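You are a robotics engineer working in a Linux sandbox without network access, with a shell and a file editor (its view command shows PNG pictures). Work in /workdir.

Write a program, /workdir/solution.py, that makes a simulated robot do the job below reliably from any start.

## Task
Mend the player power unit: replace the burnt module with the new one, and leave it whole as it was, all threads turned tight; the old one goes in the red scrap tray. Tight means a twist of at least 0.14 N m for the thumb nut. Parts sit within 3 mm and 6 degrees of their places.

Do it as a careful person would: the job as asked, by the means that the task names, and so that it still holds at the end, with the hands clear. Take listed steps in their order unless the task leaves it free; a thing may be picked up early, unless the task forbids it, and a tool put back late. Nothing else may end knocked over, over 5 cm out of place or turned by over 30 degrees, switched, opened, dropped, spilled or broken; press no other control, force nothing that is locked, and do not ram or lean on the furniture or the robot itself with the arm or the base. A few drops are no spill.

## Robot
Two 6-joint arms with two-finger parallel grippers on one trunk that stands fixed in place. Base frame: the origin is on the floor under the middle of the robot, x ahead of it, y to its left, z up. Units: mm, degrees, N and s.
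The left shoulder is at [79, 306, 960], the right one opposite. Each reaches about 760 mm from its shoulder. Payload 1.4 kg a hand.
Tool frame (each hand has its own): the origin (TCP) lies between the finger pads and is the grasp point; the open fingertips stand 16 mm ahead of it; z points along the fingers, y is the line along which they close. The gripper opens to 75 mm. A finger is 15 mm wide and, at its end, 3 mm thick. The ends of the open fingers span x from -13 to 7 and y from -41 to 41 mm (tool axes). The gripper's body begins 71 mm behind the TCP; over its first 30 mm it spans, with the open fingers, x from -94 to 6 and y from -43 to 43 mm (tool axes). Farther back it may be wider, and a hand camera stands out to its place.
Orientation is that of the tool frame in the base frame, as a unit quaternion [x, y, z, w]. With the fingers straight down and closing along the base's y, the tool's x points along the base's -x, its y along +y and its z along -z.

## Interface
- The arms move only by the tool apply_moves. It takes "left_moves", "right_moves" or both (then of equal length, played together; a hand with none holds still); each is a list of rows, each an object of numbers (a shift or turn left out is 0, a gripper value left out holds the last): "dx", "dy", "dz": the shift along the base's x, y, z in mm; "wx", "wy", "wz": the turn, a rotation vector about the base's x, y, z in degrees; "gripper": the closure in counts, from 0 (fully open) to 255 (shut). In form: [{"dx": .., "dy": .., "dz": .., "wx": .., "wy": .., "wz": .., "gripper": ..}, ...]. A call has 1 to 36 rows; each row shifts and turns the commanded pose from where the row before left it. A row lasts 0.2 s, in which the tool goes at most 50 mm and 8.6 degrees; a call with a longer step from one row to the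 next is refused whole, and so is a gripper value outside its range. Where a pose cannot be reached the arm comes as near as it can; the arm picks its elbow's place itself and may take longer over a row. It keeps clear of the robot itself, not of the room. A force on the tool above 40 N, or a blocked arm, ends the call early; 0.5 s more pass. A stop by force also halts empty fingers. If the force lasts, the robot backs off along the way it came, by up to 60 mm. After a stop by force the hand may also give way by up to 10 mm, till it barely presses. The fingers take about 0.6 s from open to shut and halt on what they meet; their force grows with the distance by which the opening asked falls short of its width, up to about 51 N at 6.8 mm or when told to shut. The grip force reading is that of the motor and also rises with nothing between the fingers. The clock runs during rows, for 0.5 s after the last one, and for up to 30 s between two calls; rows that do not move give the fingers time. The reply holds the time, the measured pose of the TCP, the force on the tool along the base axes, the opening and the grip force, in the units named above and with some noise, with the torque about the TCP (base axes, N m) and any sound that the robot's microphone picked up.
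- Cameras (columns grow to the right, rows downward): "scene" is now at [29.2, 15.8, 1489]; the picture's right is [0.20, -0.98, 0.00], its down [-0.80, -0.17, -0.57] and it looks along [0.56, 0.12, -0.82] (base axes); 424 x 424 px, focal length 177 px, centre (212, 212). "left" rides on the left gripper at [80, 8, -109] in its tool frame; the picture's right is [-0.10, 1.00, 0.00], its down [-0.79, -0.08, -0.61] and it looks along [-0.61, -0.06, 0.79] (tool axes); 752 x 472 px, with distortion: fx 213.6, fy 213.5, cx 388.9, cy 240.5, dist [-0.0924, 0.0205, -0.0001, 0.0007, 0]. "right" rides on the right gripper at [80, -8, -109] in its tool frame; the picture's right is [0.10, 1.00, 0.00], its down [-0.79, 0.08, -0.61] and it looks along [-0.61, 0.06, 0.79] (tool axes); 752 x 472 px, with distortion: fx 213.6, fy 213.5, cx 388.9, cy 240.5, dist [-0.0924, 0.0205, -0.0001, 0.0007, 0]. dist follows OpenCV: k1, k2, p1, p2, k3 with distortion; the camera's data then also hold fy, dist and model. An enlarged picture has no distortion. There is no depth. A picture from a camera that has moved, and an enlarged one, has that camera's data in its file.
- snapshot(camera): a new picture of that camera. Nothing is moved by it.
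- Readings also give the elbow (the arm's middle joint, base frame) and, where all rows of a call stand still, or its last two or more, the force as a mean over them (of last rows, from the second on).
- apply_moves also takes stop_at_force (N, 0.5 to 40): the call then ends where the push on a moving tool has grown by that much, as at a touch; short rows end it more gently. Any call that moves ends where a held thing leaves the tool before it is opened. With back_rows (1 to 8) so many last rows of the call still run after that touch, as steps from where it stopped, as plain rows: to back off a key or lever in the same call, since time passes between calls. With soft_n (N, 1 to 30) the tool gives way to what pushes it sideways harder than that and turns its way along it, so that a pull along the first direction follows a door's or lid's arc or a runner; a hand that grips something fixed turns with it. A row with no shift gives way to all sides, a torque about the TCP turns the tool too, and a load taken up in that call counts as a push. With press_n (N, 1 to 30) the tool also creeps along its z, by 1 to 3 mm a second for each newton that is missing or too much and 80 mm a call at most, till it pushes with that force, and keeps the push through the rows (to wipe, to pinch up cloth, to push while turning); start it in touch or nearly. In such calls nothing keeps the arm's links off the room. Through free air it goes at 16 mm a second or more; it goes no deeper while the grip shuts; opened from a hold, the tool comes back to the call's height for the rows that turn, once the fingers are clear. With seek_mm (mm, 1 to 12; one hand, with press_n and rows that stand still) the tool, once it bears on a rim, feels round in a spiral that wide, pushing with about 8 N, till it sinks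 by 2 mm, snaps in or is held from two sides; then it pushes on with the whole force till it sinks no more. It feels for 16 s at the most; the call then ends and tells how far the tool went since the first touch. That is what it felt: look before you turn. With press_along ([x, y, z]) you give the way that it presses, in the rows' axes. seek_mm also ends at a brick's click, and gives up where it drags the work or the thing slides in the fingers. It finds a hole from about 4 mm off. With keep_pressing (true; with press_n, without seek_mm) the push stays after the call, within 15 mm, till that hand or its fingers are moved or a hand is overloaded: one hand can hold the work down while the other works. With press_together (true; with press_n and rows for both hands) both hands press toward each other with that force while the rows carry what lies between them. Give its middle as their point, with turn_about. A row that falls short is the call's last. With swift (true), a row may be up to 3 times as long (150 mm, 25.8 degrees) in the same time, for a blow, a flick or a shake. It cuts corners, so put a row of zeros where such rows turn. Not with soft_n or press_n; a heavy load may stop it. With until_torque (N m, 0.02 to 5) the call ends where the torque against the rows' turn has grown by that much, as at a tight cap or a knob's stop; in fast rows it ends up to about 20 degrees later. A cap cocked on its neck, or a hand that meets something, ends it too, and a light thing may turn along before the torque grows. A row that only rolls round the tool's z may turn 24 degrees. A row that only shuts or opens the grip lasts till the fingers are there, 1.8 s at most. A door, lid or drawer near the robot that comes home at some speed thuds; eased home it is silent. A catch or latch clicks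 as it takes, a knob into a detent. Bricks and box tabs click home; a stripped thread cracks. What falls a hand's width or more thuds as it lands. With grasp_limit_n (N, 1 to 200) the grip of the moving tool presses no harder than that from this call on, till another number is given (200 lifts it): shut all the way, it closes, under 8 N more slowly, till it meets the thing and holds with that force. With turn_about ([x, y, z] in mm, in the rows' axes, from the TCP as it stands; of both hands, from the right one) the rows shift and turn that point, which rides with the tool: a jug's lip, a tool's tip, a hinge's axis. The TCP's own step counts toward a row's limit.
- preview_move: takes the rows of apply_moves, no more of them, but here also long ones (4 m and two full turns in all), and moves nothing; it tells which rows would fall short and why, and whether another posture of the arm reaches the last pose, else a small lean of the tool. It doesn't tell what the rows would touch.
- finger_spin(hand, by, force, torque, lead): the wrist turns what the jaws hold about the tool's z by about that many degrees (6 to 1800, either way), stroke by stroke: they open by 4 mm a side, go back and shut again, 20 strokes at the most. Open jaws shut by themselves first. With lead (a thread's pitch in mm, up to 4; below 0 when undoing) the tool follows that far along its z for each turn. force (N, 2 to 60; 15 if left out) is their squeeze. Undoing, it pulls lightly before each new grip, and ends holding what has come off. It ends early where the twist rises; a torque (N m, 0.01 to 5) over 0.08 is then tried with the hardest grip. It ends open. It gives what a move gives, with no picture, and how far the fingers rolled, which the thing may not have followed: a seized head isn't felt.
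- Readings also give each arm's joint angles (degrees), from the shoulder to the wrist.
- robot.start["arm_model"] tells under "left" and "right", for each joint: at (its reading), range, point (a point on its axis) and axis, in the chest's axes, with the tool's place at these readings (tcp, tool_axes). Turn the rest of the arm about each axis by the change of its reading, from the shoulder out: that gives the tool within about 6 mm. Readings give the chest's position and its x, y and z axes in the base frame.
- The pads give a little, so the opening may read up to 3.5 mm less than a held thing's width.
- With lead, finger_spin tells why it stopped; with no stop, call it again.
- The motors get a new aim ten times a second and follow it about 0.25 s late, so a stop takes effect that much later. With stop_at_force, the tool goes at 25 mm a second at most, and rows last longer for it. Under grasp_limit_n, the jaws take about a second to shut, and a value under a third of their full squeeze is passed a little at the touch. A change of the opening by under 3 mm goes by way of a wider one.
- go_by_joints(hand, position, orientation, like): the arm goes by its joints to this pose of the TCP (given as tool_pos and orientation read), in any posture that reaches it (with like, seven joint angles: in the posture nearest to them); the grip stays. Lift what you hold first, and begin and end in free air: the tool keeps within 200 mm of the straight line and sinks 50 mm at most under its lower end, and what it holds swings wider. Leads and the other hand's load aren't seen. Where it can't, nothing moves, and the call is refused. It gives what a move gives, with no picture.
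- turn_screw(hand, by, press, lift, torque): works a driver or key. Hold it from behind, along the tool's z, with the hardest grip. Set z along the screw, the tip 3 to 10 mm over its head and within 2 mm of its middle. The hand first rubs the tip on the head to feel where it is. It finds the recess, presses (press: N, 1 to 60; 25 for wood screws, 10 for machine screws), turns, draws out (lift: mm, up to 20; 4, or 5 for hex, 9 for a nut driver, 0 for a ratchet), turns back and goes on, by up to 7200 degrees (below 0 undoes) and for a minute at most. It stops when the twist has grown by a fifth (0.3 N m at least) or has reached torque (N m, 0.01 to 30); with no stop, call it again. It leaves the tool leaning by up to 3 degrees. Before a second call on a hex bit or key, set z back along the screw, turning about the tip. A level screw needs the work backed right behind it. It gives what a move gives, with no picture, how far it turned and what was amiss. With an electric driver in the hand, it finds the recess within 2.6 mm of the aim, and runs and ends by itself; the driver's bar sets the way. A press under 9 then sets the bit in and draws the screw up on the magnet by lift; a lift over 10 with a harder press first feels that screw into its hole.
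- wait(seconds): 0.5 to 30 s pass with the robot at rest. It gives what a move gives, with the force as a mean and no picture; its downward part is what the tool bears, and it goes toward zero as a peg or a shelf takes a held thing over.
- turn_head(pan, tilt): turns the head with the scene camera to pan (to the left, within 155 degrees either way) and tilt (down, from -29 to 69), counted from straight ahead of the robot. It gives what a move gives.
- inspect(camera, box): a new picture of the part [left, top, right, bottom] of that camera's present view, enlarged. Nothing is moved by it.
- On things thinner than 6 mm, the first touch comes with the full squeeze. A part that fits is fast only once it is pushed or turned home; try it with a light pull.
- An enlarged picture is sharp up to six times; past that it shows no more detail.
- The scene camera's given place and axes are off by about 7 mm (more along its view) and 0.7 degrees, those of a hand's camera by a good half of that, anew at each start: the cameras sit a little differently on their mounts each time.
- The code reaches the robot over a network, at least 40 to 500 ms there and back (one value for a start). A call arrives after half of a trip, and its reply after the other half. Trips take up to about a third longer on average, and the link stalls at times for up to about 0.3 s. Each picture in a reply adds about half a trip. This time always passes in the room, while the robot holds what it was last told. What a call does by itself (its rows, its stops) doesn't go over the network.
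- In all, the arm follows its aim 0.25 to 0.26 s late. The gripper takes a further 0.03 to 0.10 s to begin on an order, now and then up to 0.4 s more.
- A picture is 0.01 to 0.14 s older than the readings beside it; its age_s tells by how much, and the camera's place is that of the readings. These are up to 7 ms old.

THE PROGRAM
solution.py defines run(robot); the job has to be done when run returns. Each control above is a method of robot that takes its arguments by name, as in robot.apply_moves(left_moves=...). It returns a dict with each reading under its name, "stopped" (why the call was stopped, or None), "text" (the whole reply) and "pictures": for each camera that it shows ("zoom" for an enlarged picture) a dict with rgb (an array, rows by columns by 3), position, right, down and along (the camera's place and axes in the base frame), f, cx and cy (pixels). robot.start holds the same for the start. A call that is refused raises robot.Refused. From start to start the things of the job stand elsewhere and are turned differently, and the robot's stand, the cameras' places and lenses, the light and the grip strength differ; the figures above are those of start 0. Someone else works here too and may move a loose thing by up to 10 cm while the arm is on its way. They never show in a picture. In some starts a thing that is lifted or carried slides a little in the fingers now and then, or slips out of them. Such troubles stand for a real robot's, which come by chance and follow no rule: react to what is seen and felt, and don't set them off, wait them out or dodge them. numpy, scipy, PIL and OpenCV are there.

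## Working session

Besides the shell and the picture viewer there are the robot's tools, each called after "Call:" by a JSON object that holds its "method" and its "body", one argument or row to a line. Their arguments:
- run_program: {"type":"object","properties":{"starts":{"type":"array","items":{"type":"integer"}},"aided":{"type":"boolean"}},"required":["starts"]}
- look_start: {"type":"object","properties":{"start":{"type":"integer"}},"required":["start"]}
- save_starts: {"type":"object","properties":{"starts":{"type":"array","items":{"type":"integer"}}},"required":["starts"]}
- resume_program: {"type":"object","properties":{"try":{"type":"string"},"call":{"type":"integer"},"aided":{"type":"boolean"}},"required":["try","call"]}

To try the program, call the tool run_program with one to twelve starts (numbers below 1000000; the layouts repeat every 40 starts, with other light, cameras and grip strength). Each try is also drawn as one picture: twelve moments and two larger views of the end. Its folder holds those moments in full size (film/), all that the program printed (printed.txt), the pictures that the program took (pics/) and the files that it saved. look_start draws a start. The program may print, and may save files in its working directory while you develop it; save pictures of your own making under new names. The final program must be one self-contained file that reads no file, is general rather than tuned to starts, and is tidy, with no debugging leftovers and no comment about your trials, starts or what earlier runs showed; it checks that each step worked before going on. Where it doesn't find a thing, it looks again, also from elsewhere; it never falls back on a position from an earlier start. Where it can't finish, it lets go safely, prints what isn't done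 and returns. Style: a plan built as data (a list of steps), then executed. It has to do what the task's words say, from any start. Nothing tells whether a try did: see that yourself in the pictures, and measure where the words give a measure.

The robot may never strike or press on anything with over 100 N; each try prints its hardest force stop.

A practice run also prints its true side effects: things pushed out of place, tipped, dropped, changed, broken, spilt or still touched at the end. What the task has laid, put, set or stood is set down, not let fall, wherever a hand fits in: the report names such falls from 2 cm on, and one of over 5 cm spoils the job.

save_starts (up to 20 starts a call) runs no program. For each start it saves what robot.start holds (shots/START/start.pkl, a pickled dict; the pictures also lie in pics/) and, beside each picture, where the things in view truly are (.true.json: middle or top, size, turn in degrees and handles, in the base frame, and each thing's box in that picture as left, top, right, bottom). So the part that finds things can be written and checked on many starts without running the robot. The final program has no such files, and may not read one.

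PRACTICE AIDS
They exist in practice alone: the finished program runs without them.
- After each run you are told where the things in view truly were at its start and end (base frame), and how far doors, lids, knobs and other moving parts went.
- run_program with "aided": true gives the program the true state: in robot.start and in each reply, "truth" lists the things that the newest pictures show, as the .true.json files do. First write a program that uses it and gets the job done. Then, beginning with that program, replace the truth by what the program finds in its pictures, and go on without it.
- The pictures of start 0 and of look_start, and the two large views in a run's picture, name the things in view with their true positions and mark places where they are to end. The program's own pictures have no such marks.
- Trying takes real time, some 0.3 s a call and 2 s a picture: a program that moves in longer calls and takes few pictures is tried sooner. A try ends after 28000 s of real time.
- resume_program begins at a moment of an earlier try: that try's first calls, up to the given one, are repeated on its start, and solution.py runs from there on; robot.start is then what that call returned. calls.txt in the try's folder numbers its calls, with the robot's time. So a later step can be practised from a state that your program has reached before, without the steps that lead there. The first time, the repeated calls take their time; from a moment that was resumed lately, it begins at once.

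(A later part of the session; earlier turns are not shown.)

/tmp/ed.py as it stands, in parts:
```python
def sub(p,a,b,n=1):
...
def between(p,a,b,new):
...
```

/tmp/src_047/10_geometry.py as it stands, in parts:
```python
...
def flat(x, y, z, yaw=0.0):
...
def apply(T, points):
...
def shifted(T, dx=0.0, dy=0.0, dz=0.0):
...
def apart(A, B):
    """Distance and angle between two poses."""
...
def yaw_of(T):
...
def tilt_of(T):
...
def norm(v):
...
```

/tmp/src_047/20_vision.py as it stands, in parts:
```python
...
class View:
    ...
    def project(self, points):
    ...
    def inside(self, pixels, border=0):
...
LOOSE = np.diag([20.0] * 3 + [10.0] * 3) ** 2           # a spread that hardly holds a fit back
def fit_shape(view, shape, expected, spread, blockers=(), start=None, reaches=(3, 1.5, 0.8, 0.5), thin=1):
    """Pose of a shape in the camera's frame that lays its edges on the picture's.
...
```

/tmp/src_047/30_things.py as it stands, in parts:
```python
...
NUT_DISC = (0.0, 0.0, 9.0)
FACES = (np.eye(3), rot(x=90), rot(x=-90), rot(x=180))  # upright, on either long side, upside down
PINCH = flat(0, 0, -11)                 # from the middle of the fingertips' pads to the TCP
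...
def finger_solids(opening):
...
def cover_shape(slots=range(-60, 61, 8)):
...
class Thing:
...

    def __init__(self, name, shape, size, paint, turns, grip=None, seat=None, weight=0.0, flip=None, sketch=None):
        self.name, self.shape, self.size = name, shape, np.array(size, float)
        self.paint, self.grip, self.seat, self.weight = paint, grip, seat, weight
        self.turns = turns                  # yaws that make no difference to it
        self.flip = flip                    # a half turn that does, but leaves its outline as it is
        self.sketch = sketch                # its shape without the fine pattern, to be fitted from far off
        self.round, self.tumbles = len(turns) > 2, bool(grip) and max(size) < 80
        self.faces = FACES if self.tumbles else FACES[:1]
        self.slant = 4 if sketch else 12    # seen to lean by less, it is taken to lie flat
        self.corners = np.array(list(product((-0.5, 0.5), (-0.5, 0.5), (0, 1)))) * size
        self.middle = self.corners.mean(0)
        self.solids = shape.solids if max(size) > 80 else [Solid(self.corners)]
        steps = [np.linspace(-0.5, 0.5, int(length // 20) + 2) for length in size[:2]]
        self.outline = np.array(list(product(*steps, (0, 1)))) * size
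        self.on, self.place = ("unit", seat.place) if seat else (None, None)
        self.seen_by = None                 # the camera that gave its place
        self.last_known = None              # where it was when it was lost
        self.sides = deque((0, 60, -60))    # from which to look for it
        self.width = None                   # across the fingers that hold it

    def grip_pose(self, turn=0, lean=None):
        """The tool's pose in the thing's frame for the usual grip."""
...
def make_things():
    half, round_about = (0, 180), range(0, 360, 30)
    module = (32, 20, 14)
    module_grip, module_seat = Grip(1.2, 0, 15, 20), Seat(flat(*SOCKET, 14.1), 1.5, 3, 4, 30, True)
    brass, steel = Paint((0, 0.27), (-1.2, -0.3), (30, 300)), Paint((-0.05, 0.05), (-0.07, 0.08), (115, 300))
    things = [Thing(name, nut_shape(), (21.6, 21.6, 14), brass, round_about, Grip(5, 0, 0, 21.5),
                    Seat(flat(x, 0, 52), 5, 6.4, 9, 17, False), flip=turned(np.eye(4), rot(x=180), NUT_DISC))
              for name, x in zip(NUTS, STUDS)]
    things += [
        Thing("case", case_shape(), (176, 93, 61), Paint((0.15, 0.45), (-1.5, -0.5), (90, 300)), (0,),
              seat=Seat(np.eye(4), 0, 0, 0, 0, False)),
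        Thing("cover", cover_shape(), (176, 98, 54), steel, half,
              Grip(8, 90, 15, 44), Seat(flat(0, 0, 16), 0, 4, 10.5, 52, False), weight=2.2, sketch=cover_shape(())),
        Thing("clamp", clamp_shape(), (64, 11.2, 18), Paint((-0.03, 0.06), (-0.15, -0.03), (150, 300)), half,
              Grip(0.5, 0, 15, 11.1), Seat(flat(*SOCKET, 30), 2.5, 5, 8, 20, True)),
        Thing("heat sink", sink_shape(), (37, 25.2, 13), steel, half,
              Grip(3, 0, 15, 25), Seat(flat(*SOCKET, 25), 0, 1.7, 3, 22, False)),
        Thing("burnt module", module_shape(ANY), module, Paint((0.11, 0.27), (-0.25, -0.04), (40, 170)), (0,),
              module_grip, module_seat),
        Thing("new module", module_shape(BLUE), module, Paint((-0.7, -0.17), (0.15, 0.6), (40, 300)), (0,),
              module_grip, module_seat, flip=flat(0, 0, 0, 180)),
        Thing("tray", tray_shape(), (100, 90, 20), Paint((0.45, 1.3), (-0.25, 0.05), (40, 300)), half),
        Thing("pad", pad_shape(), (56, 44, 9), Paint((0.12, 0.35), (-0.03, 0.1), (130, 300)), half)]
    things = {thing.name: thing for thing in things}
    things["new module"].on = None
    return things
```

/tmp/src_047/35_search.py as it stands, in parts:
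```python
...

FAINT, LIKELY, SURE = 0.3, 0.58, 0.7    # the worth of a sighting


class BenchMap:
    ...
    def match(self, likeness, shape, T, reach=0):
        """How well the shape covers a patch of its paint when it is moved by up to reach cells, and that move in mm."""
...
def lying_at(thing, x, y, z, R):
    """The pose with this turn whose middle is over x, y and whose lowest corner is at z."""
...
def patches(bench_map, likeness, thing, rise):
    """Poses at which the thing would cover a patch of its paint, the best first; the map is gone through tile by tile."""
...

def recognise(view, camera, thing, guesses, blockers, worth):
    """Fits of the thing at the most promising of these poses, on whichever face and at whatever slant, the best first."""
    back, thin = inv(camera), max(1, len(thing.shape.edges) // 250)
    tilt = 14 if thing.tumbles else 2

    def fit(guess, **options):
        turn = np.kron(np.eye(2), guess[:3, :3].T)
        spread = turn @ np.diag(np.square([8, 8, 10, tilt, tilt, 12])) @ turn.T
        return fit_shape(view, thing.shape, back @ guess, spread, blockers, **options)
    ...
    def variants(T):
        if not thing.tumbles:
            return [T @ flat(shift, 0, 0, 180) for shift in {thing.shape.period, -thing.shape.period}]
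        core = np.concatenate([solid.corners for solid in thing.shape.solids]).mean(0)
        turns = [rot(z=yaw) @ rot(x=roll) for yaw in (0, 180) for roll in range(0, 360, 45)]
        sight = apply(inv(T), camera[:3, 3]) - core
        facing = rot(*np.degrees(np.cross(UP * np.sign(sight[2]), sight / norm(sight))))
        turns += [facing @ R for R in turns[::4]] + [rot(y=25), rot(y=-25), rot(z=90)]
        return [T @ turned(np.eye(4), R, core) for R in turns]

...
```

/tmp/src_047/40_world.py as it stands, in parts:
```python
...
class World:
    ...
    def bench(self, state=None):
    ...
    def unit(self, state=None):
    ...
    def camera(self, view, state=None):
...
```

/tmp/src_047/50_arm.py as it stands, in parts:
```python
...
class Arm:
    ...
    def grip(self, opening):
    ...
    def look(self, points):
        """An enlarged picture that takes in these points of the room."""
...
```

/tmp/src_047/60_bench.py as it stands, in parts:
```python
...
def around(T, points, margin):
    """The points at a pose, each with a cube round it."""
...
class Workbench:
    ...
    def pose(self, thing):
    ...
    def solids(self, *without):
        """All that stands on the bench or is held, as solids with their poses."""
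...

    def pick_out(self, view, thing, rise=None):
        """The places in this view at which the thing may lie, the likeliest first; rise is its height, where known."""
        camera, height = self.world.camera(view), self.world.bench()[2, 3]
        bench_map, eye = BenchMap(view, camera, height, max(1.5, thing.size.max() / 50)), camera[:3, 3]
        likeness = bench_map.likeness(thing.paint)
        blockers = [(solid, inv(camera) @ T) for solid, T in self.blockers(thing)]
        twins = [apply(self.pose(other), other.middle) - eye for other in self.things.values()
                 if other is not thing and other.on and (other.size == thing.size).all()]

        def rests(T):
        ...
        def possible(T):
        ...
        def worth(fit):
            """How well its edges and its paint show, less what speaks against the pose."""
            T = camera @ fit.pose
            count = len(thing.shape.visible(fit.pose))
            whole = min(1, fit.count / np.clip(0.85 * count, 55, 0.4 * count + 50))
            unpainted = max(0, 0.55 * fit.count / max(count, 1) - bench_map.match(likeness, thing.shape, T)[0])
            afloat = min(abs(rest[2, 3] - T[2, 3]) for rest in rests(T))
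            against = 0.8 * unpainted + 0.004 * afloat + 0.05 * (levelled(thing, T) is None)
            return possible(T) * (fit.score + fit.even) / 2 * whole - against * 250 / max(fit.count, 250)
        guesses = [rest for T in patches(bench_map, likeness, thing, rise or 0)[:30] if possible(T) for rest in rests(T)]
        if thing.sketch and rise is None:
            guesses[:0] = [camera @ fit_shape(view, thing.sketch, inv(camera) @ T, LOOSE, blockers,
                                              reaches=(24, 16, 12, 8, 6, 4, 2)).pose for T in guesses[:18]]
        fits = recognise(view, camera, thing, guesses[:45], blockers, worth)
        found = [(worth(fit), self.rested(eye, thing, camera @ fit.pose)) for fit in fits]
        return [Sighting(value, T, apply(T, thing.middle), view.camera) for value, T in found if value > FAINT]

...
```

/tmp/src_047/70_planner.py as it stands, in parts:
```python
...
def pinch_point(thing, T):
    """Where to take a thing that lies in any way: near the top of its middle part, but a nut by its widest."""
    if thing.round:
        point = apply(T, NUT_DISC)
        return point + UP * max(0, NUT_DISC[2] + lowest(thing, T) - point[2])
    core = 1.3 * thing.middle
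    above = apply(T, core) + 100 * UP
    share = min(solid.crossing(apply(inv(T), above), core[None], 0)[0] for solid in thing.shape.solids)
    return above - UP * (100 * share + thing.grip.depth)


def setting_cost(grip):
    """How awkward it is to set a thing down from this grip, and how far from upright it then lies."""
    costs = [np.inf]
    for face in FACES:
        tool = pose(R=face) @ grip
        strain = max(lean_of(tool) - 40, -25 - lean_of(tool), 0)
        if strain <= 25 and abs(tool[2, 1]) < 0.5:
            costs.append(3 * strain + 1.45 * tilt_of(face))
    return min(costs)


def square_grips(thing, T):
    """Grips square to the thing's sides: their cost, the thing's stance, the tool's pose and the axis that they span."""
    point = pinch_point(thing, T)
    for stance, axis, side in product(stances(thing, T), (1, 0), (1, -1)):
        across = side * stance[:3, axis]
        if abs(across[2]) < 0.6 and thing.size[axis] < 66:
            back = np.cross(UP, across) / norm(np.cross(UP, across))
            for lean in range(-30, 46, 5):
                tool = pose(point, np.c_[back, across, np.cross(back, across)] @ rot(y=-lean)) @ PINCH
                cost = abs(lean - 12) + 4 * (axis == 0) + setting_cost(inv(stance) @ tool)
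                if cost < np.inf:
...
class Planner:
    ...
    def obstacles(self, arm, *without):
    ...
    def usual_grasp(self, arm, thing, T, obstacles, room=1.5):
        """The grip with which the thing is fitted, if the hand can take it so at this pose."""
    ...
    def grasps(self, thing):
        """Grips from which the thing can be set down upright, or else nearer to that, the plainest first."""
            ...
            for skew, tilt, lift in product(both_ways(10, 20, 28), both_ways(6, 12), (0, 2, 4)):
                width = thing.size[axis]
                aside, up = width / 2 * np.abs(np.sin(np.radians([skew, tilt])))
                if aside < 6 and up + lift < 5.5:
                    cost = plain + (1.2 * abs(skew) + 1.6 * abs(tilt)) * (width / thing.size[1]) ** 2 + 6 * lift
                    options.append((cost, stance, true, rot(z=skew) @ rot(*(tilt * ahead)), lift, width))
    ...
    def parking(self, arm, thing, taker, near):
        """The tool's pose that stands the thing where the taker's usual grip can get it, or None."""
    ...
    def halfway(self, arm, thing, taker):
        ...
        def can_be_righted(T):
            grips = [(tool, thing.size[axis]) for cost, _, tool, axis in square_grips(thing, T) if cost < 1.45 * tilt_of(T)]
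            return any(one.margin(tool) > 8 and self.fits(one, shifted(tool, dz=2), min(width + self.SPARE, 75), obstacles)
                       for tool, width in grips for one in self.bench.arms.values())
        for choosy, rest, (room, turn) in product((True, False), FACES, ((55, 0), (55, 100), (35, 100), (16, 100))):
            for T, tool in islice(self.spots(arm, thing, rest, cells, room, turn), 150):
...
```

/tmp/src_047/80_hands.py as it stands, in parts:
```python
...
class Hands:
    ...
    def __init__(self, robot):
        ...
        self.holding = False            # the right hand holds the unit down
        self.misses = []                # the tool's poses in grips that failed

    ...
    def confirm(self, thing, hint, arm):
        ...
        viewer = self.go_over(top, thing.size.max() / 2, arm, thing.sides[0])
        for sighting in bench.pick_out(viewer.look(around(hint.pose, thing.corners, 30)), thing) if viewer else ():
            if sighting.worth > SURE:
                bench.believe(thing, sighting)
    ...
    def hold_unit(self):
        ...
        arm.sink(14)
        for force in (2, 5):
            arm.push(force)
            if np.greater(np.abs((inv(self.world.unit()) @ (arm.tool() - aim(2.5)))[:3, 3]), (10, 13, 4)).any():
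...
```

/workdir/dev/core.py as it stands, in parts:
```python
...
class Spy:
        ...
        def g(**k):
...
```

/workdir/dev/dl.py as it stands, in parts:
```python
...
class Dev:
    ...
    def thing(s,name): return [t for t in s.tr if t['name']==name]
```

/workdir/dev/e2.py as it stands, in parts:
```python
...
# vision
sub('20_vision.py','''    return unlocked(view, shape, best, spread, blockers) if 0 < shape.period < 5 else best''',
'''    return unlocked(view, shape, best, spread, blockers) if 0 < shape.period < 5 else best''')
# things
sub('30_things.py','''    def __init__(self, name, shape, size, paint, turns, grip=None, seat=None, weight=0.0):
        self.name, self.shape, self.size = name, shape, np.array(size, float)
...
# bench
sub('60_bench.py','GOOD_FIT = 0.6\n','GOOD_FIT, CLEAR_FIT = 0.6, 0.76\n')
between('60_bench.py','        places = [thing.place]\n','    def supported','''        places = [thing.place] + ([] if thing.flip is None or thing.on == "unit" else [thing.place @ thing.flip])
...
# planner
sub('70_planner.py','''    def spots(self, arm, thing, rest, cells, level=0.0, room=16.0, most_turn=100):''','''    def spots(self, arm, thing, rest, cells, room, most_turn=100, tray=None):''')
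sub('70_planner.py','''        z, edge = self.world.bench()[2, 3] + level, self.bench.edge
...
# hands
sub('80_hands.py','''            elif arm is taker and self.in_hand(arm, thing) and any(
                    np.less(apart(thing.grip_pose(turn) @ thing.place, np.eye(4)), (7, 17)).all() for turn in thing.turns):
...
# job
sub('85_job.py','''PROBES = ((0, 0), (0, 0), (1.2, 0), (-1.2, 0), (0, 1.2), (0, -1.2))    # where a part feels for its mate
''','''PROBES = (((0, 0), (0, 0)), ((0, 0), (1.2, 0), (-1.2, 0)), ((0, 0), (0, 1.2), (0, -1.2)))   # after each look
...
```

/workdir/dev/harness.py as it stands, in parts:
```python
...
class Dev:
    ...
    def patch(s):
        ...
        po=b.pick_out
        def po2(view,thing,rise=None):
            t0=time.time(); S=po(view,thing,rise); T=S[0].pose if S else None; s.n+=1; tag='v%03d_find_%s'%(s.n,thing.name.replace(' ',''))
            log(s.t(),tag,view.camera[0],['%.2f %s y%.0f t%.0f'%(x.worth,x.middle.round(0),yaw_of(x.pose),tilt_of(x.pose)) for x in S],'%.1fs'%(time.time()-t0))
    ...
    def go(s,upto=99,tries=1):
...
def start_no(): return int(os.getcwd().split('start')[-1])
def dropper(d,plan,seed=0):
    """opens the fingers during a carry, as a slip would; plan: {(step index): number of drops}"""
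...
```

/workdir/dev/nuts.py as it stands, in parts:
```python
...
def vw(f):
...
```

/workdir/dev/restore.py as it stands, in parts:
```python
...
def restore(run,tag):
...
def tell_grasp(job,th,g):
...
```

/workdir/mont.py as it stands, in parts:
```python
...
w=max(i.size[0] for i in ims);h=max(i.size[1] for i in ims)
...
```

```bash
cd /workdir; grep -A7 "v204_find_cover" runs/047_start63/log.txt | cut -c1-150; cat > /tmp/t6.py <<'E'
import sys; sys.path.insert(0,'/workdir/dev')
from restore import *
from nuts import vw
tot=0;n=0
for R,true in (('047_start63',(481,329,799)),('046_start63',(468,361,797))):
    job=restore(R,'_fail'); w=job.world; b=job.bench; cov=job.things['cover']; cov.on=None; true=np.array(true,float); res=[]; t0=time.time()
    for f in sorted(glob.glob(f'/workdir/runs/{R}/v*find_cover.pkl'))[1:60]:
        v,d=vw(f); C=d['C']; w.camera=lambda view,state=None:C
        if not v.inside(v.project(apply(inv(C),true)),40): continue
        b.blockers=lambda *wo: b.solids(*wo)+([(x,v.given@inv(w.mounts[v.camera])) for x in finger_solids(50)] if v.camera!='scene' else [])
        S=b.pick_out(v,cov); res.append('%s%s:%s'%(f[-19:-15],v.camera[0],'-' if not S else '%.2f%s'%(S[0].worth,'' if norm(S[0].middle-true)<14 else 'x')))
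    print(R,*res,'%.1fs each'%((time.time()-t0)/len(res)))
E
python3 /tmp/t6.py; R=runs/047_start63; python3 mont.py v.png 2 0 1 $R/v052_find_cover.jpg $R/v053_find_cover.jpg $R/v055_find_cover.jpg $R/v204_find_cover.jpg
```

```text
1265.0 #444 v204_find_cover l ['0.36 [478. 325. 778.] y104 t0'] 3.9s
1271.3 #445 l travel<go_over U [-179.1   79.1   94.7] F [0.3, 0.2, -0.2] op 50.5   
1271.3 #446 v205_find_cover l ['0.93 [483. 328. 799.] y104 t25'] 3.1s
1277.2 #447 l travel<go_over U [-106.2   39.6  213.7] F [-1.5, -0.2, -0.6] op 50.5   
1277.2 #448 v206_find_cover l [] 2.7s
1283.4 #449 l travel<go_over U [-327.3  -36.4  101.7] F [-0.6, -1.8, 0.1] op 50.5   
1283.4 #450 v207_find_cover l [] 0.0s
1286.1 #451 l travel<go_over U [-317.3   68.8   98.7] F [-0.9, -0.6, 0.5] op 50.5   
047_start63 v052l:0.35x v053s:0.47x v055l:0.35x v056l:0.94 v060l:- v062l:- v075l:- v077s:0.45x v080l:- v083l:- v084l:- v098l:- v099l:- v101s:0.46x v103l:- v104l:- v108l:- v122l:- v123l:- v124l:- v125l:- v126s:0.46x v128l:0.40x v129l:0.93 v133l:- v135l:- 7.0s each
046_start63 v050l:0.91 v051s:0.98 v053l:0.87 v055l:- v056l:- v060l:0.83 v062l:- v075l:- v076s:0.98 v078l:0.76 v079l:- v082l:- v083l:- v097l:0.85 v098l:- v099s:0.98 v101l:0.86 v102l:- v106l:- v120l:0.86 v121l:- v122s:0.98 v124l:0.86 v126l:- v127l:- v131l:0.82 v133l:- 5.1s each
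```

View /workdir/v.png

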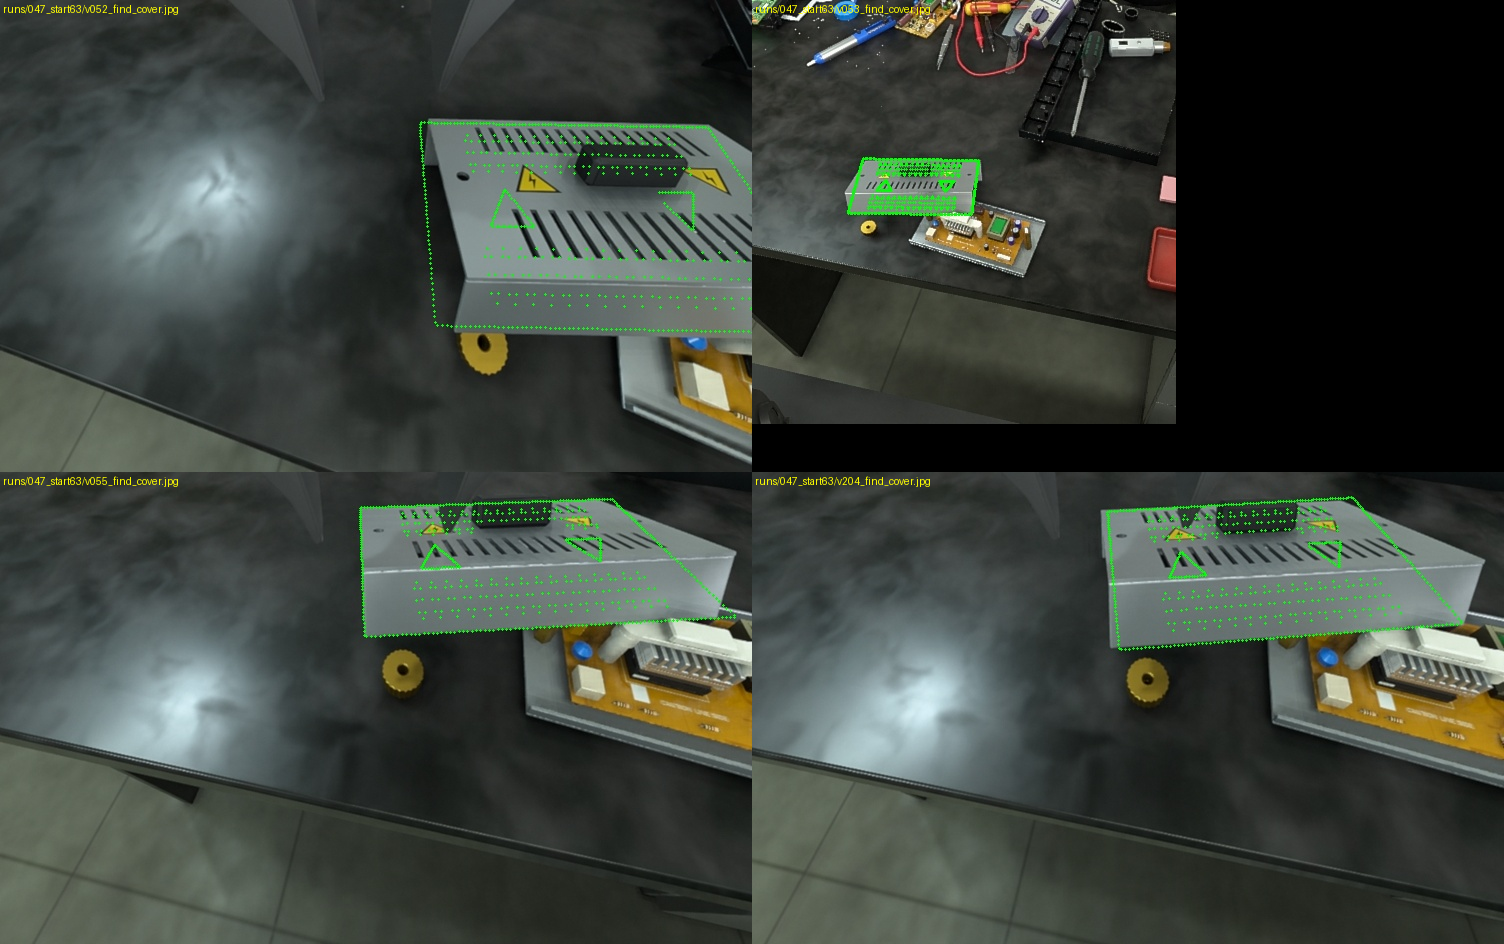

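```bash
cd /workdir; cat > /tmp/e.py <<'E'
import sys; sys.path.insert(0,'dev')
from ed import *
V,T,S,B,P,H,J='20_vision.py','30_things.py','35_search.py','60_bench.py','70_planner.py','80_hands.py','85_job.py'
between(B,"        guesses = [rest for T in patches(","        found = [(worth(fit)",'''        guesses = [T for T in patches(bench_map, likeness, thing, rise or 0)[:30] if possible(T)]
        leaning = slanted(view, camera, bench_map, likeness, thing, guesses[:4], blockers) if rise is None else []
        guesses = [*hints, *leaning, *(rest for T in guesses for rest in rests(T))]
        fits = recognise(view, camera, thing, guesses[:45], blockers, worth)
''')
sub(B,"def pick_out(self, view, thing, rise=None):","def pick_out(self, view, thing, rise=None, hints=()):")
sub(S,'''def recognise(view,''','''def slanted(view, camera, bench_map, likeness, thing, poses, blockers):
    """Where a big thing's sketch settles near these level poses, if the thing may as well lean on something."""
    fits = []
    for T, slant in product(poses, SLANTS) if thing.sketch else ():
        T = lying_at(thing, *apply(T, thing.middle)[:2], bench_map.height, T[:3, :3] @ rot(*slant))
        T = shifted(T, *(0.75 * bench_map.match(likeness, thing.shape, T, 12)[1]))
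        fits.append(fit_shape(view, thing.sketch, inv(camera) @ T, LOOSE, blockers, reaches=(24, 16, 12, 8, 6, 4, 2), thin=2))
    return [camera @ fit.pose for fit in sorted(fits, key=merit)[-6:]]


def recognise(view,''')
sub(S,'''# the worth of a sighting
''','''# the worth of a sighting
SLANTS = ((0, 0), (14, 0), (-14, 0), (28, 0), (-28, 0), (0, 14), (0, -14))
''')
sub(H,'''        for sighting in bench.pick_out(viewer.look(around(hint.pose, thing.corners, 30)), thing) if viewer else ():
''','''        if viewer is None:
            return False
        for sighting in bench.pick_out(viewer.look(around(hint.pose, thing.corners, 30)), thing, hints=[hint.pose]):
''')
# grips on the knob
sub(T,"flip=None, sketch=None):","flip=None, sketch=None, spans=None):")
sub(T,'''        self.turns = turns  ''','''        self.spans = spans or size[:2]      # across the part by which it is taken, along x and y
        self.turns = turns  ''')
sub(T,"weight=2.2, sketch=cover_shape(())),","weight=2.2,\n              sketch=cover_shape(()), spans=(44, 12)),")
sub(P,'''    if thing.round:
        point = apply(T, NUT_DISC)''','''    if not thing.tumbles:
        return (T @ thing.grip_pose() @ inv(PINCH))[:3, 3]
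    if thing.round:
        point = apply(T, NUT_DISC)''')
sub(P,'''def setting_cost(grip):''','''def setting_cost(thing, grip):''')
sub(P,'''    for face in FACES:
        tool = pose(R=face) @ grip''','''    for face in thing.faces:
        tool = pose(R=face) @ grip''')
sub(P,"thing.size[axis] < 66","thing.spans[axis] < 66")
sub(P,"4 * (axis == 0) + setting_cost(inv(stance) @ tool)","4 * (thing.spans[axis] != thing.grip.width and axis == 0) + setting_cost(thing, inv(stance) @ tool)")
sub(P,"width = thing.size[axis]\n","width = thing.spans[axis]\n")
sub(P,"(width / thing.size[1]) ** 2","(width / thing.spans[1]) ** 2")
sub(P,"grips = [(tool, thing.size[axis])","grips = [(tool, thing.spans[axis])")
sub(P,"product((True, False), FACES, (","product((True, False), thing.faces, (")
sub(H,'''        self.misses = []  ''','''        self.firmness = cycle((5, 4, 3))    # N with which it does so, from one time to the next
        self.misses = []  ''')
sub(H,"        for force in (2, 5):\n","        for force in np.linspace(2, next(self.firmness), 3):\n")
E
python3 /tmp/e.py; sed -i 's/def po2(view,thing,rise=None):/def po2(view,thing,rise=None,hints=()):/; s/S=po(view,thing,rise);/S=po(view,thing,rise,hints);/' dev/harness.py; python3 /tmp/t6.py
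```

```text
047_start63 v052l:0.88 v053s:0.61 v055l:0.60 v056l:0.94 v060l:0.67 v062l:0.63 v075l:0.88 v077s:0.61 v080l:- v083l:0.94 v084l:- v098l:0.88 v099l:- v101s:0.46x v103l:0.64 v104l:0.88 v108l:0.72 v122l:- v123l:0.84 v124l:0.83 v125l:0.90 v126s:0.61 v128l:0.62 v129l:0.93 v133l:0.68 v135l:- 5.3s each
046_start63 v050l:0.91 v051s:0.98 v053l:0.87 v055l:0.88 v056l:- v060l:0.83 v062l:- v075l:- v076s:0.98 v078l:0.77 v079l:0.33x v082l:- v083l:- v097l:0.85 v098l:- v099s:0.98 v101l:0.86 v102l:- v106l:- v120l:0.87 v121l:0.88 v122s:0.98 v124l:0.86 v126l:0.86 v127l:- v131l:0.82 v133l:- 4.0s each
```

```bash
cd /workdir; python3 - <<'E'
import sys; sys.path.insert(0,'dev')
from ed import *
sub('70_planner.py','''                cost = abs(lean - 12) + 4 * (thing.spans[axis] != thing.grip.width and axis == 0) + setting_cost(thing, inv(stance) @ tool)
''','''                unusual = abs(thing.spans[axis] - thing.grip.width) > 1
                cost = abs(lean - 12) + 4 * unusual + setting_cost(thing, inv(stance) @ tool)
''')
E
cat > /tmp/t7.py <<'E'
import sys; sys.path.insert(0,'/workdir/dev')
from restore import *
from nuts import vw
rng=np.random.default_rng(0)
job=restore('047_start44','_fail'); w=job.world; b=job.bench; cov=job.things['cover']; p=job.planner; z=w.bench()[2,3]
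cases=[flat(523,621,z,129)]+[flat(467+100*np.cos(a),555+100*np.sin(a),z,y) for a,y in zip(rng.uniform(0,6.3,9),rng.uniform(0,180,9))]
v,d=vw('/workdir/runs/047_start63/v249_cover.pkl'); cases.append(d['C']@d['fit'][0])
for i,T in enumerate(cases):
    if i==len(cases)-1: job=restore('047_start63','_fail'); w=job.world; b=job.bench; cov=job.things['cover']; p=job.planner
    b.put(cov,'bench',T); t0=time.time(); u=p.usual_grasp(job.left,cov,T,p.obstacles(job.left,cov)); g=u or next(p.grasps(cov),None)
    s='%s y%.0f %s %s'%(T[:2,3].round(),yaw_of(T),'usual' if u else 'makeshift',g and tell_grasp(job,cov,g))
    if g and not u:
        cov.on,cov.place,cov.width=g.arm.name,g.held,g.width
        ok=any(np.less(apart(cov.grip_pose(turn)@cov.place,np.eye(4)),(7,17)).all() for turn in cov.turns)
        tool=p.parking(g.arm,cov,job.left,w.unit()[:2,3]+ASIDE['cover']); P=None if tool is None else tool@cov.place
        s+=' well_held %s park %s'%(ok,None if P is None else (P[:2,3].round(),round(yaw_of(P)),round(tilt_of(P))))
    print(s,'%.1fs'%(time.time()-t0))
E
python3 /tmp/t7.py
```

```text
[523. 621.] y129 makeshift left w44 lean 25 yaw 4 side 0 skew 0 pinch z 46.0 margin 10 well_held False park (array([479., 560.]), 122, 0) 0.5s
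[403. 478.] y168 usual left w44 lean 15 yaw 51 side 0 skew 0 pinch z 46.0 margin 35 0.0s
[454. 654.] y147 usual left w44 lean 15 yaw 15 side 0 skew 0 pinch z 46.0 margin 6 0.0s
[564. 581.] y0 makeshift left w12 lean 30 yaw -29 side 0 skew 0 pinch z 46.0 margin 10 well_held False park (array([479., 560.]), 32, 0) 0.5s
[566. 565.] y154 makeshift left w44 lean 30 yaw 37 side 0 skew 0 pinch z 46.0 margin 9 well_held False park (array([479., 560.]), 122, 0) 0.5s
[507. 463.] y6 usual left w44 lean 15 yaw 76 side 0 skew 0 pinch z 46.0 margin 17 0.0s
[553. 504.] y131 usual left w44 lean 15 yaw 19 side 0 skew 0 pinch z 46.0 margin 4 0.0s
[389. 492.] y32 usual left w44 lean 15 yaw 92 side 0 skew 0 pinch z 46.0 margin 31 0.0s
[455. 456.] y155 usual left w44 lean 15 yaw 44 side 0 skew 0 pinch z 46.0 margin 29 0.0s
[371. 527.] y97 usual left w44 lean 15 yaw -29 side 0 skew 0 pinch z 46.0 margin 36 0.0s
[468. 334.] y104 makeshift left w44 lean 10 yaw 9 side 1 skew 0 pinch z 67.1 margin 22 well_held False park (array([462., 562.]), 123, 0) 0.5s
```

```bash
cd /workdir; cat > solution.py <<'F'
import sys; sys.path.insert(0,'/workdir/dev')
from harness import *
DROPS={63:{4:1}}
def run(robot):
    d=Dev(robot); dropper(d,DROPS.get(start_no(),{}),start_no()); d.go(tries=2)
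F
rm -rf /tmp/src_048; cp -r src /tmp/src_048; (cd dev; python3 -c "import core")
```

```text
(no output)
```

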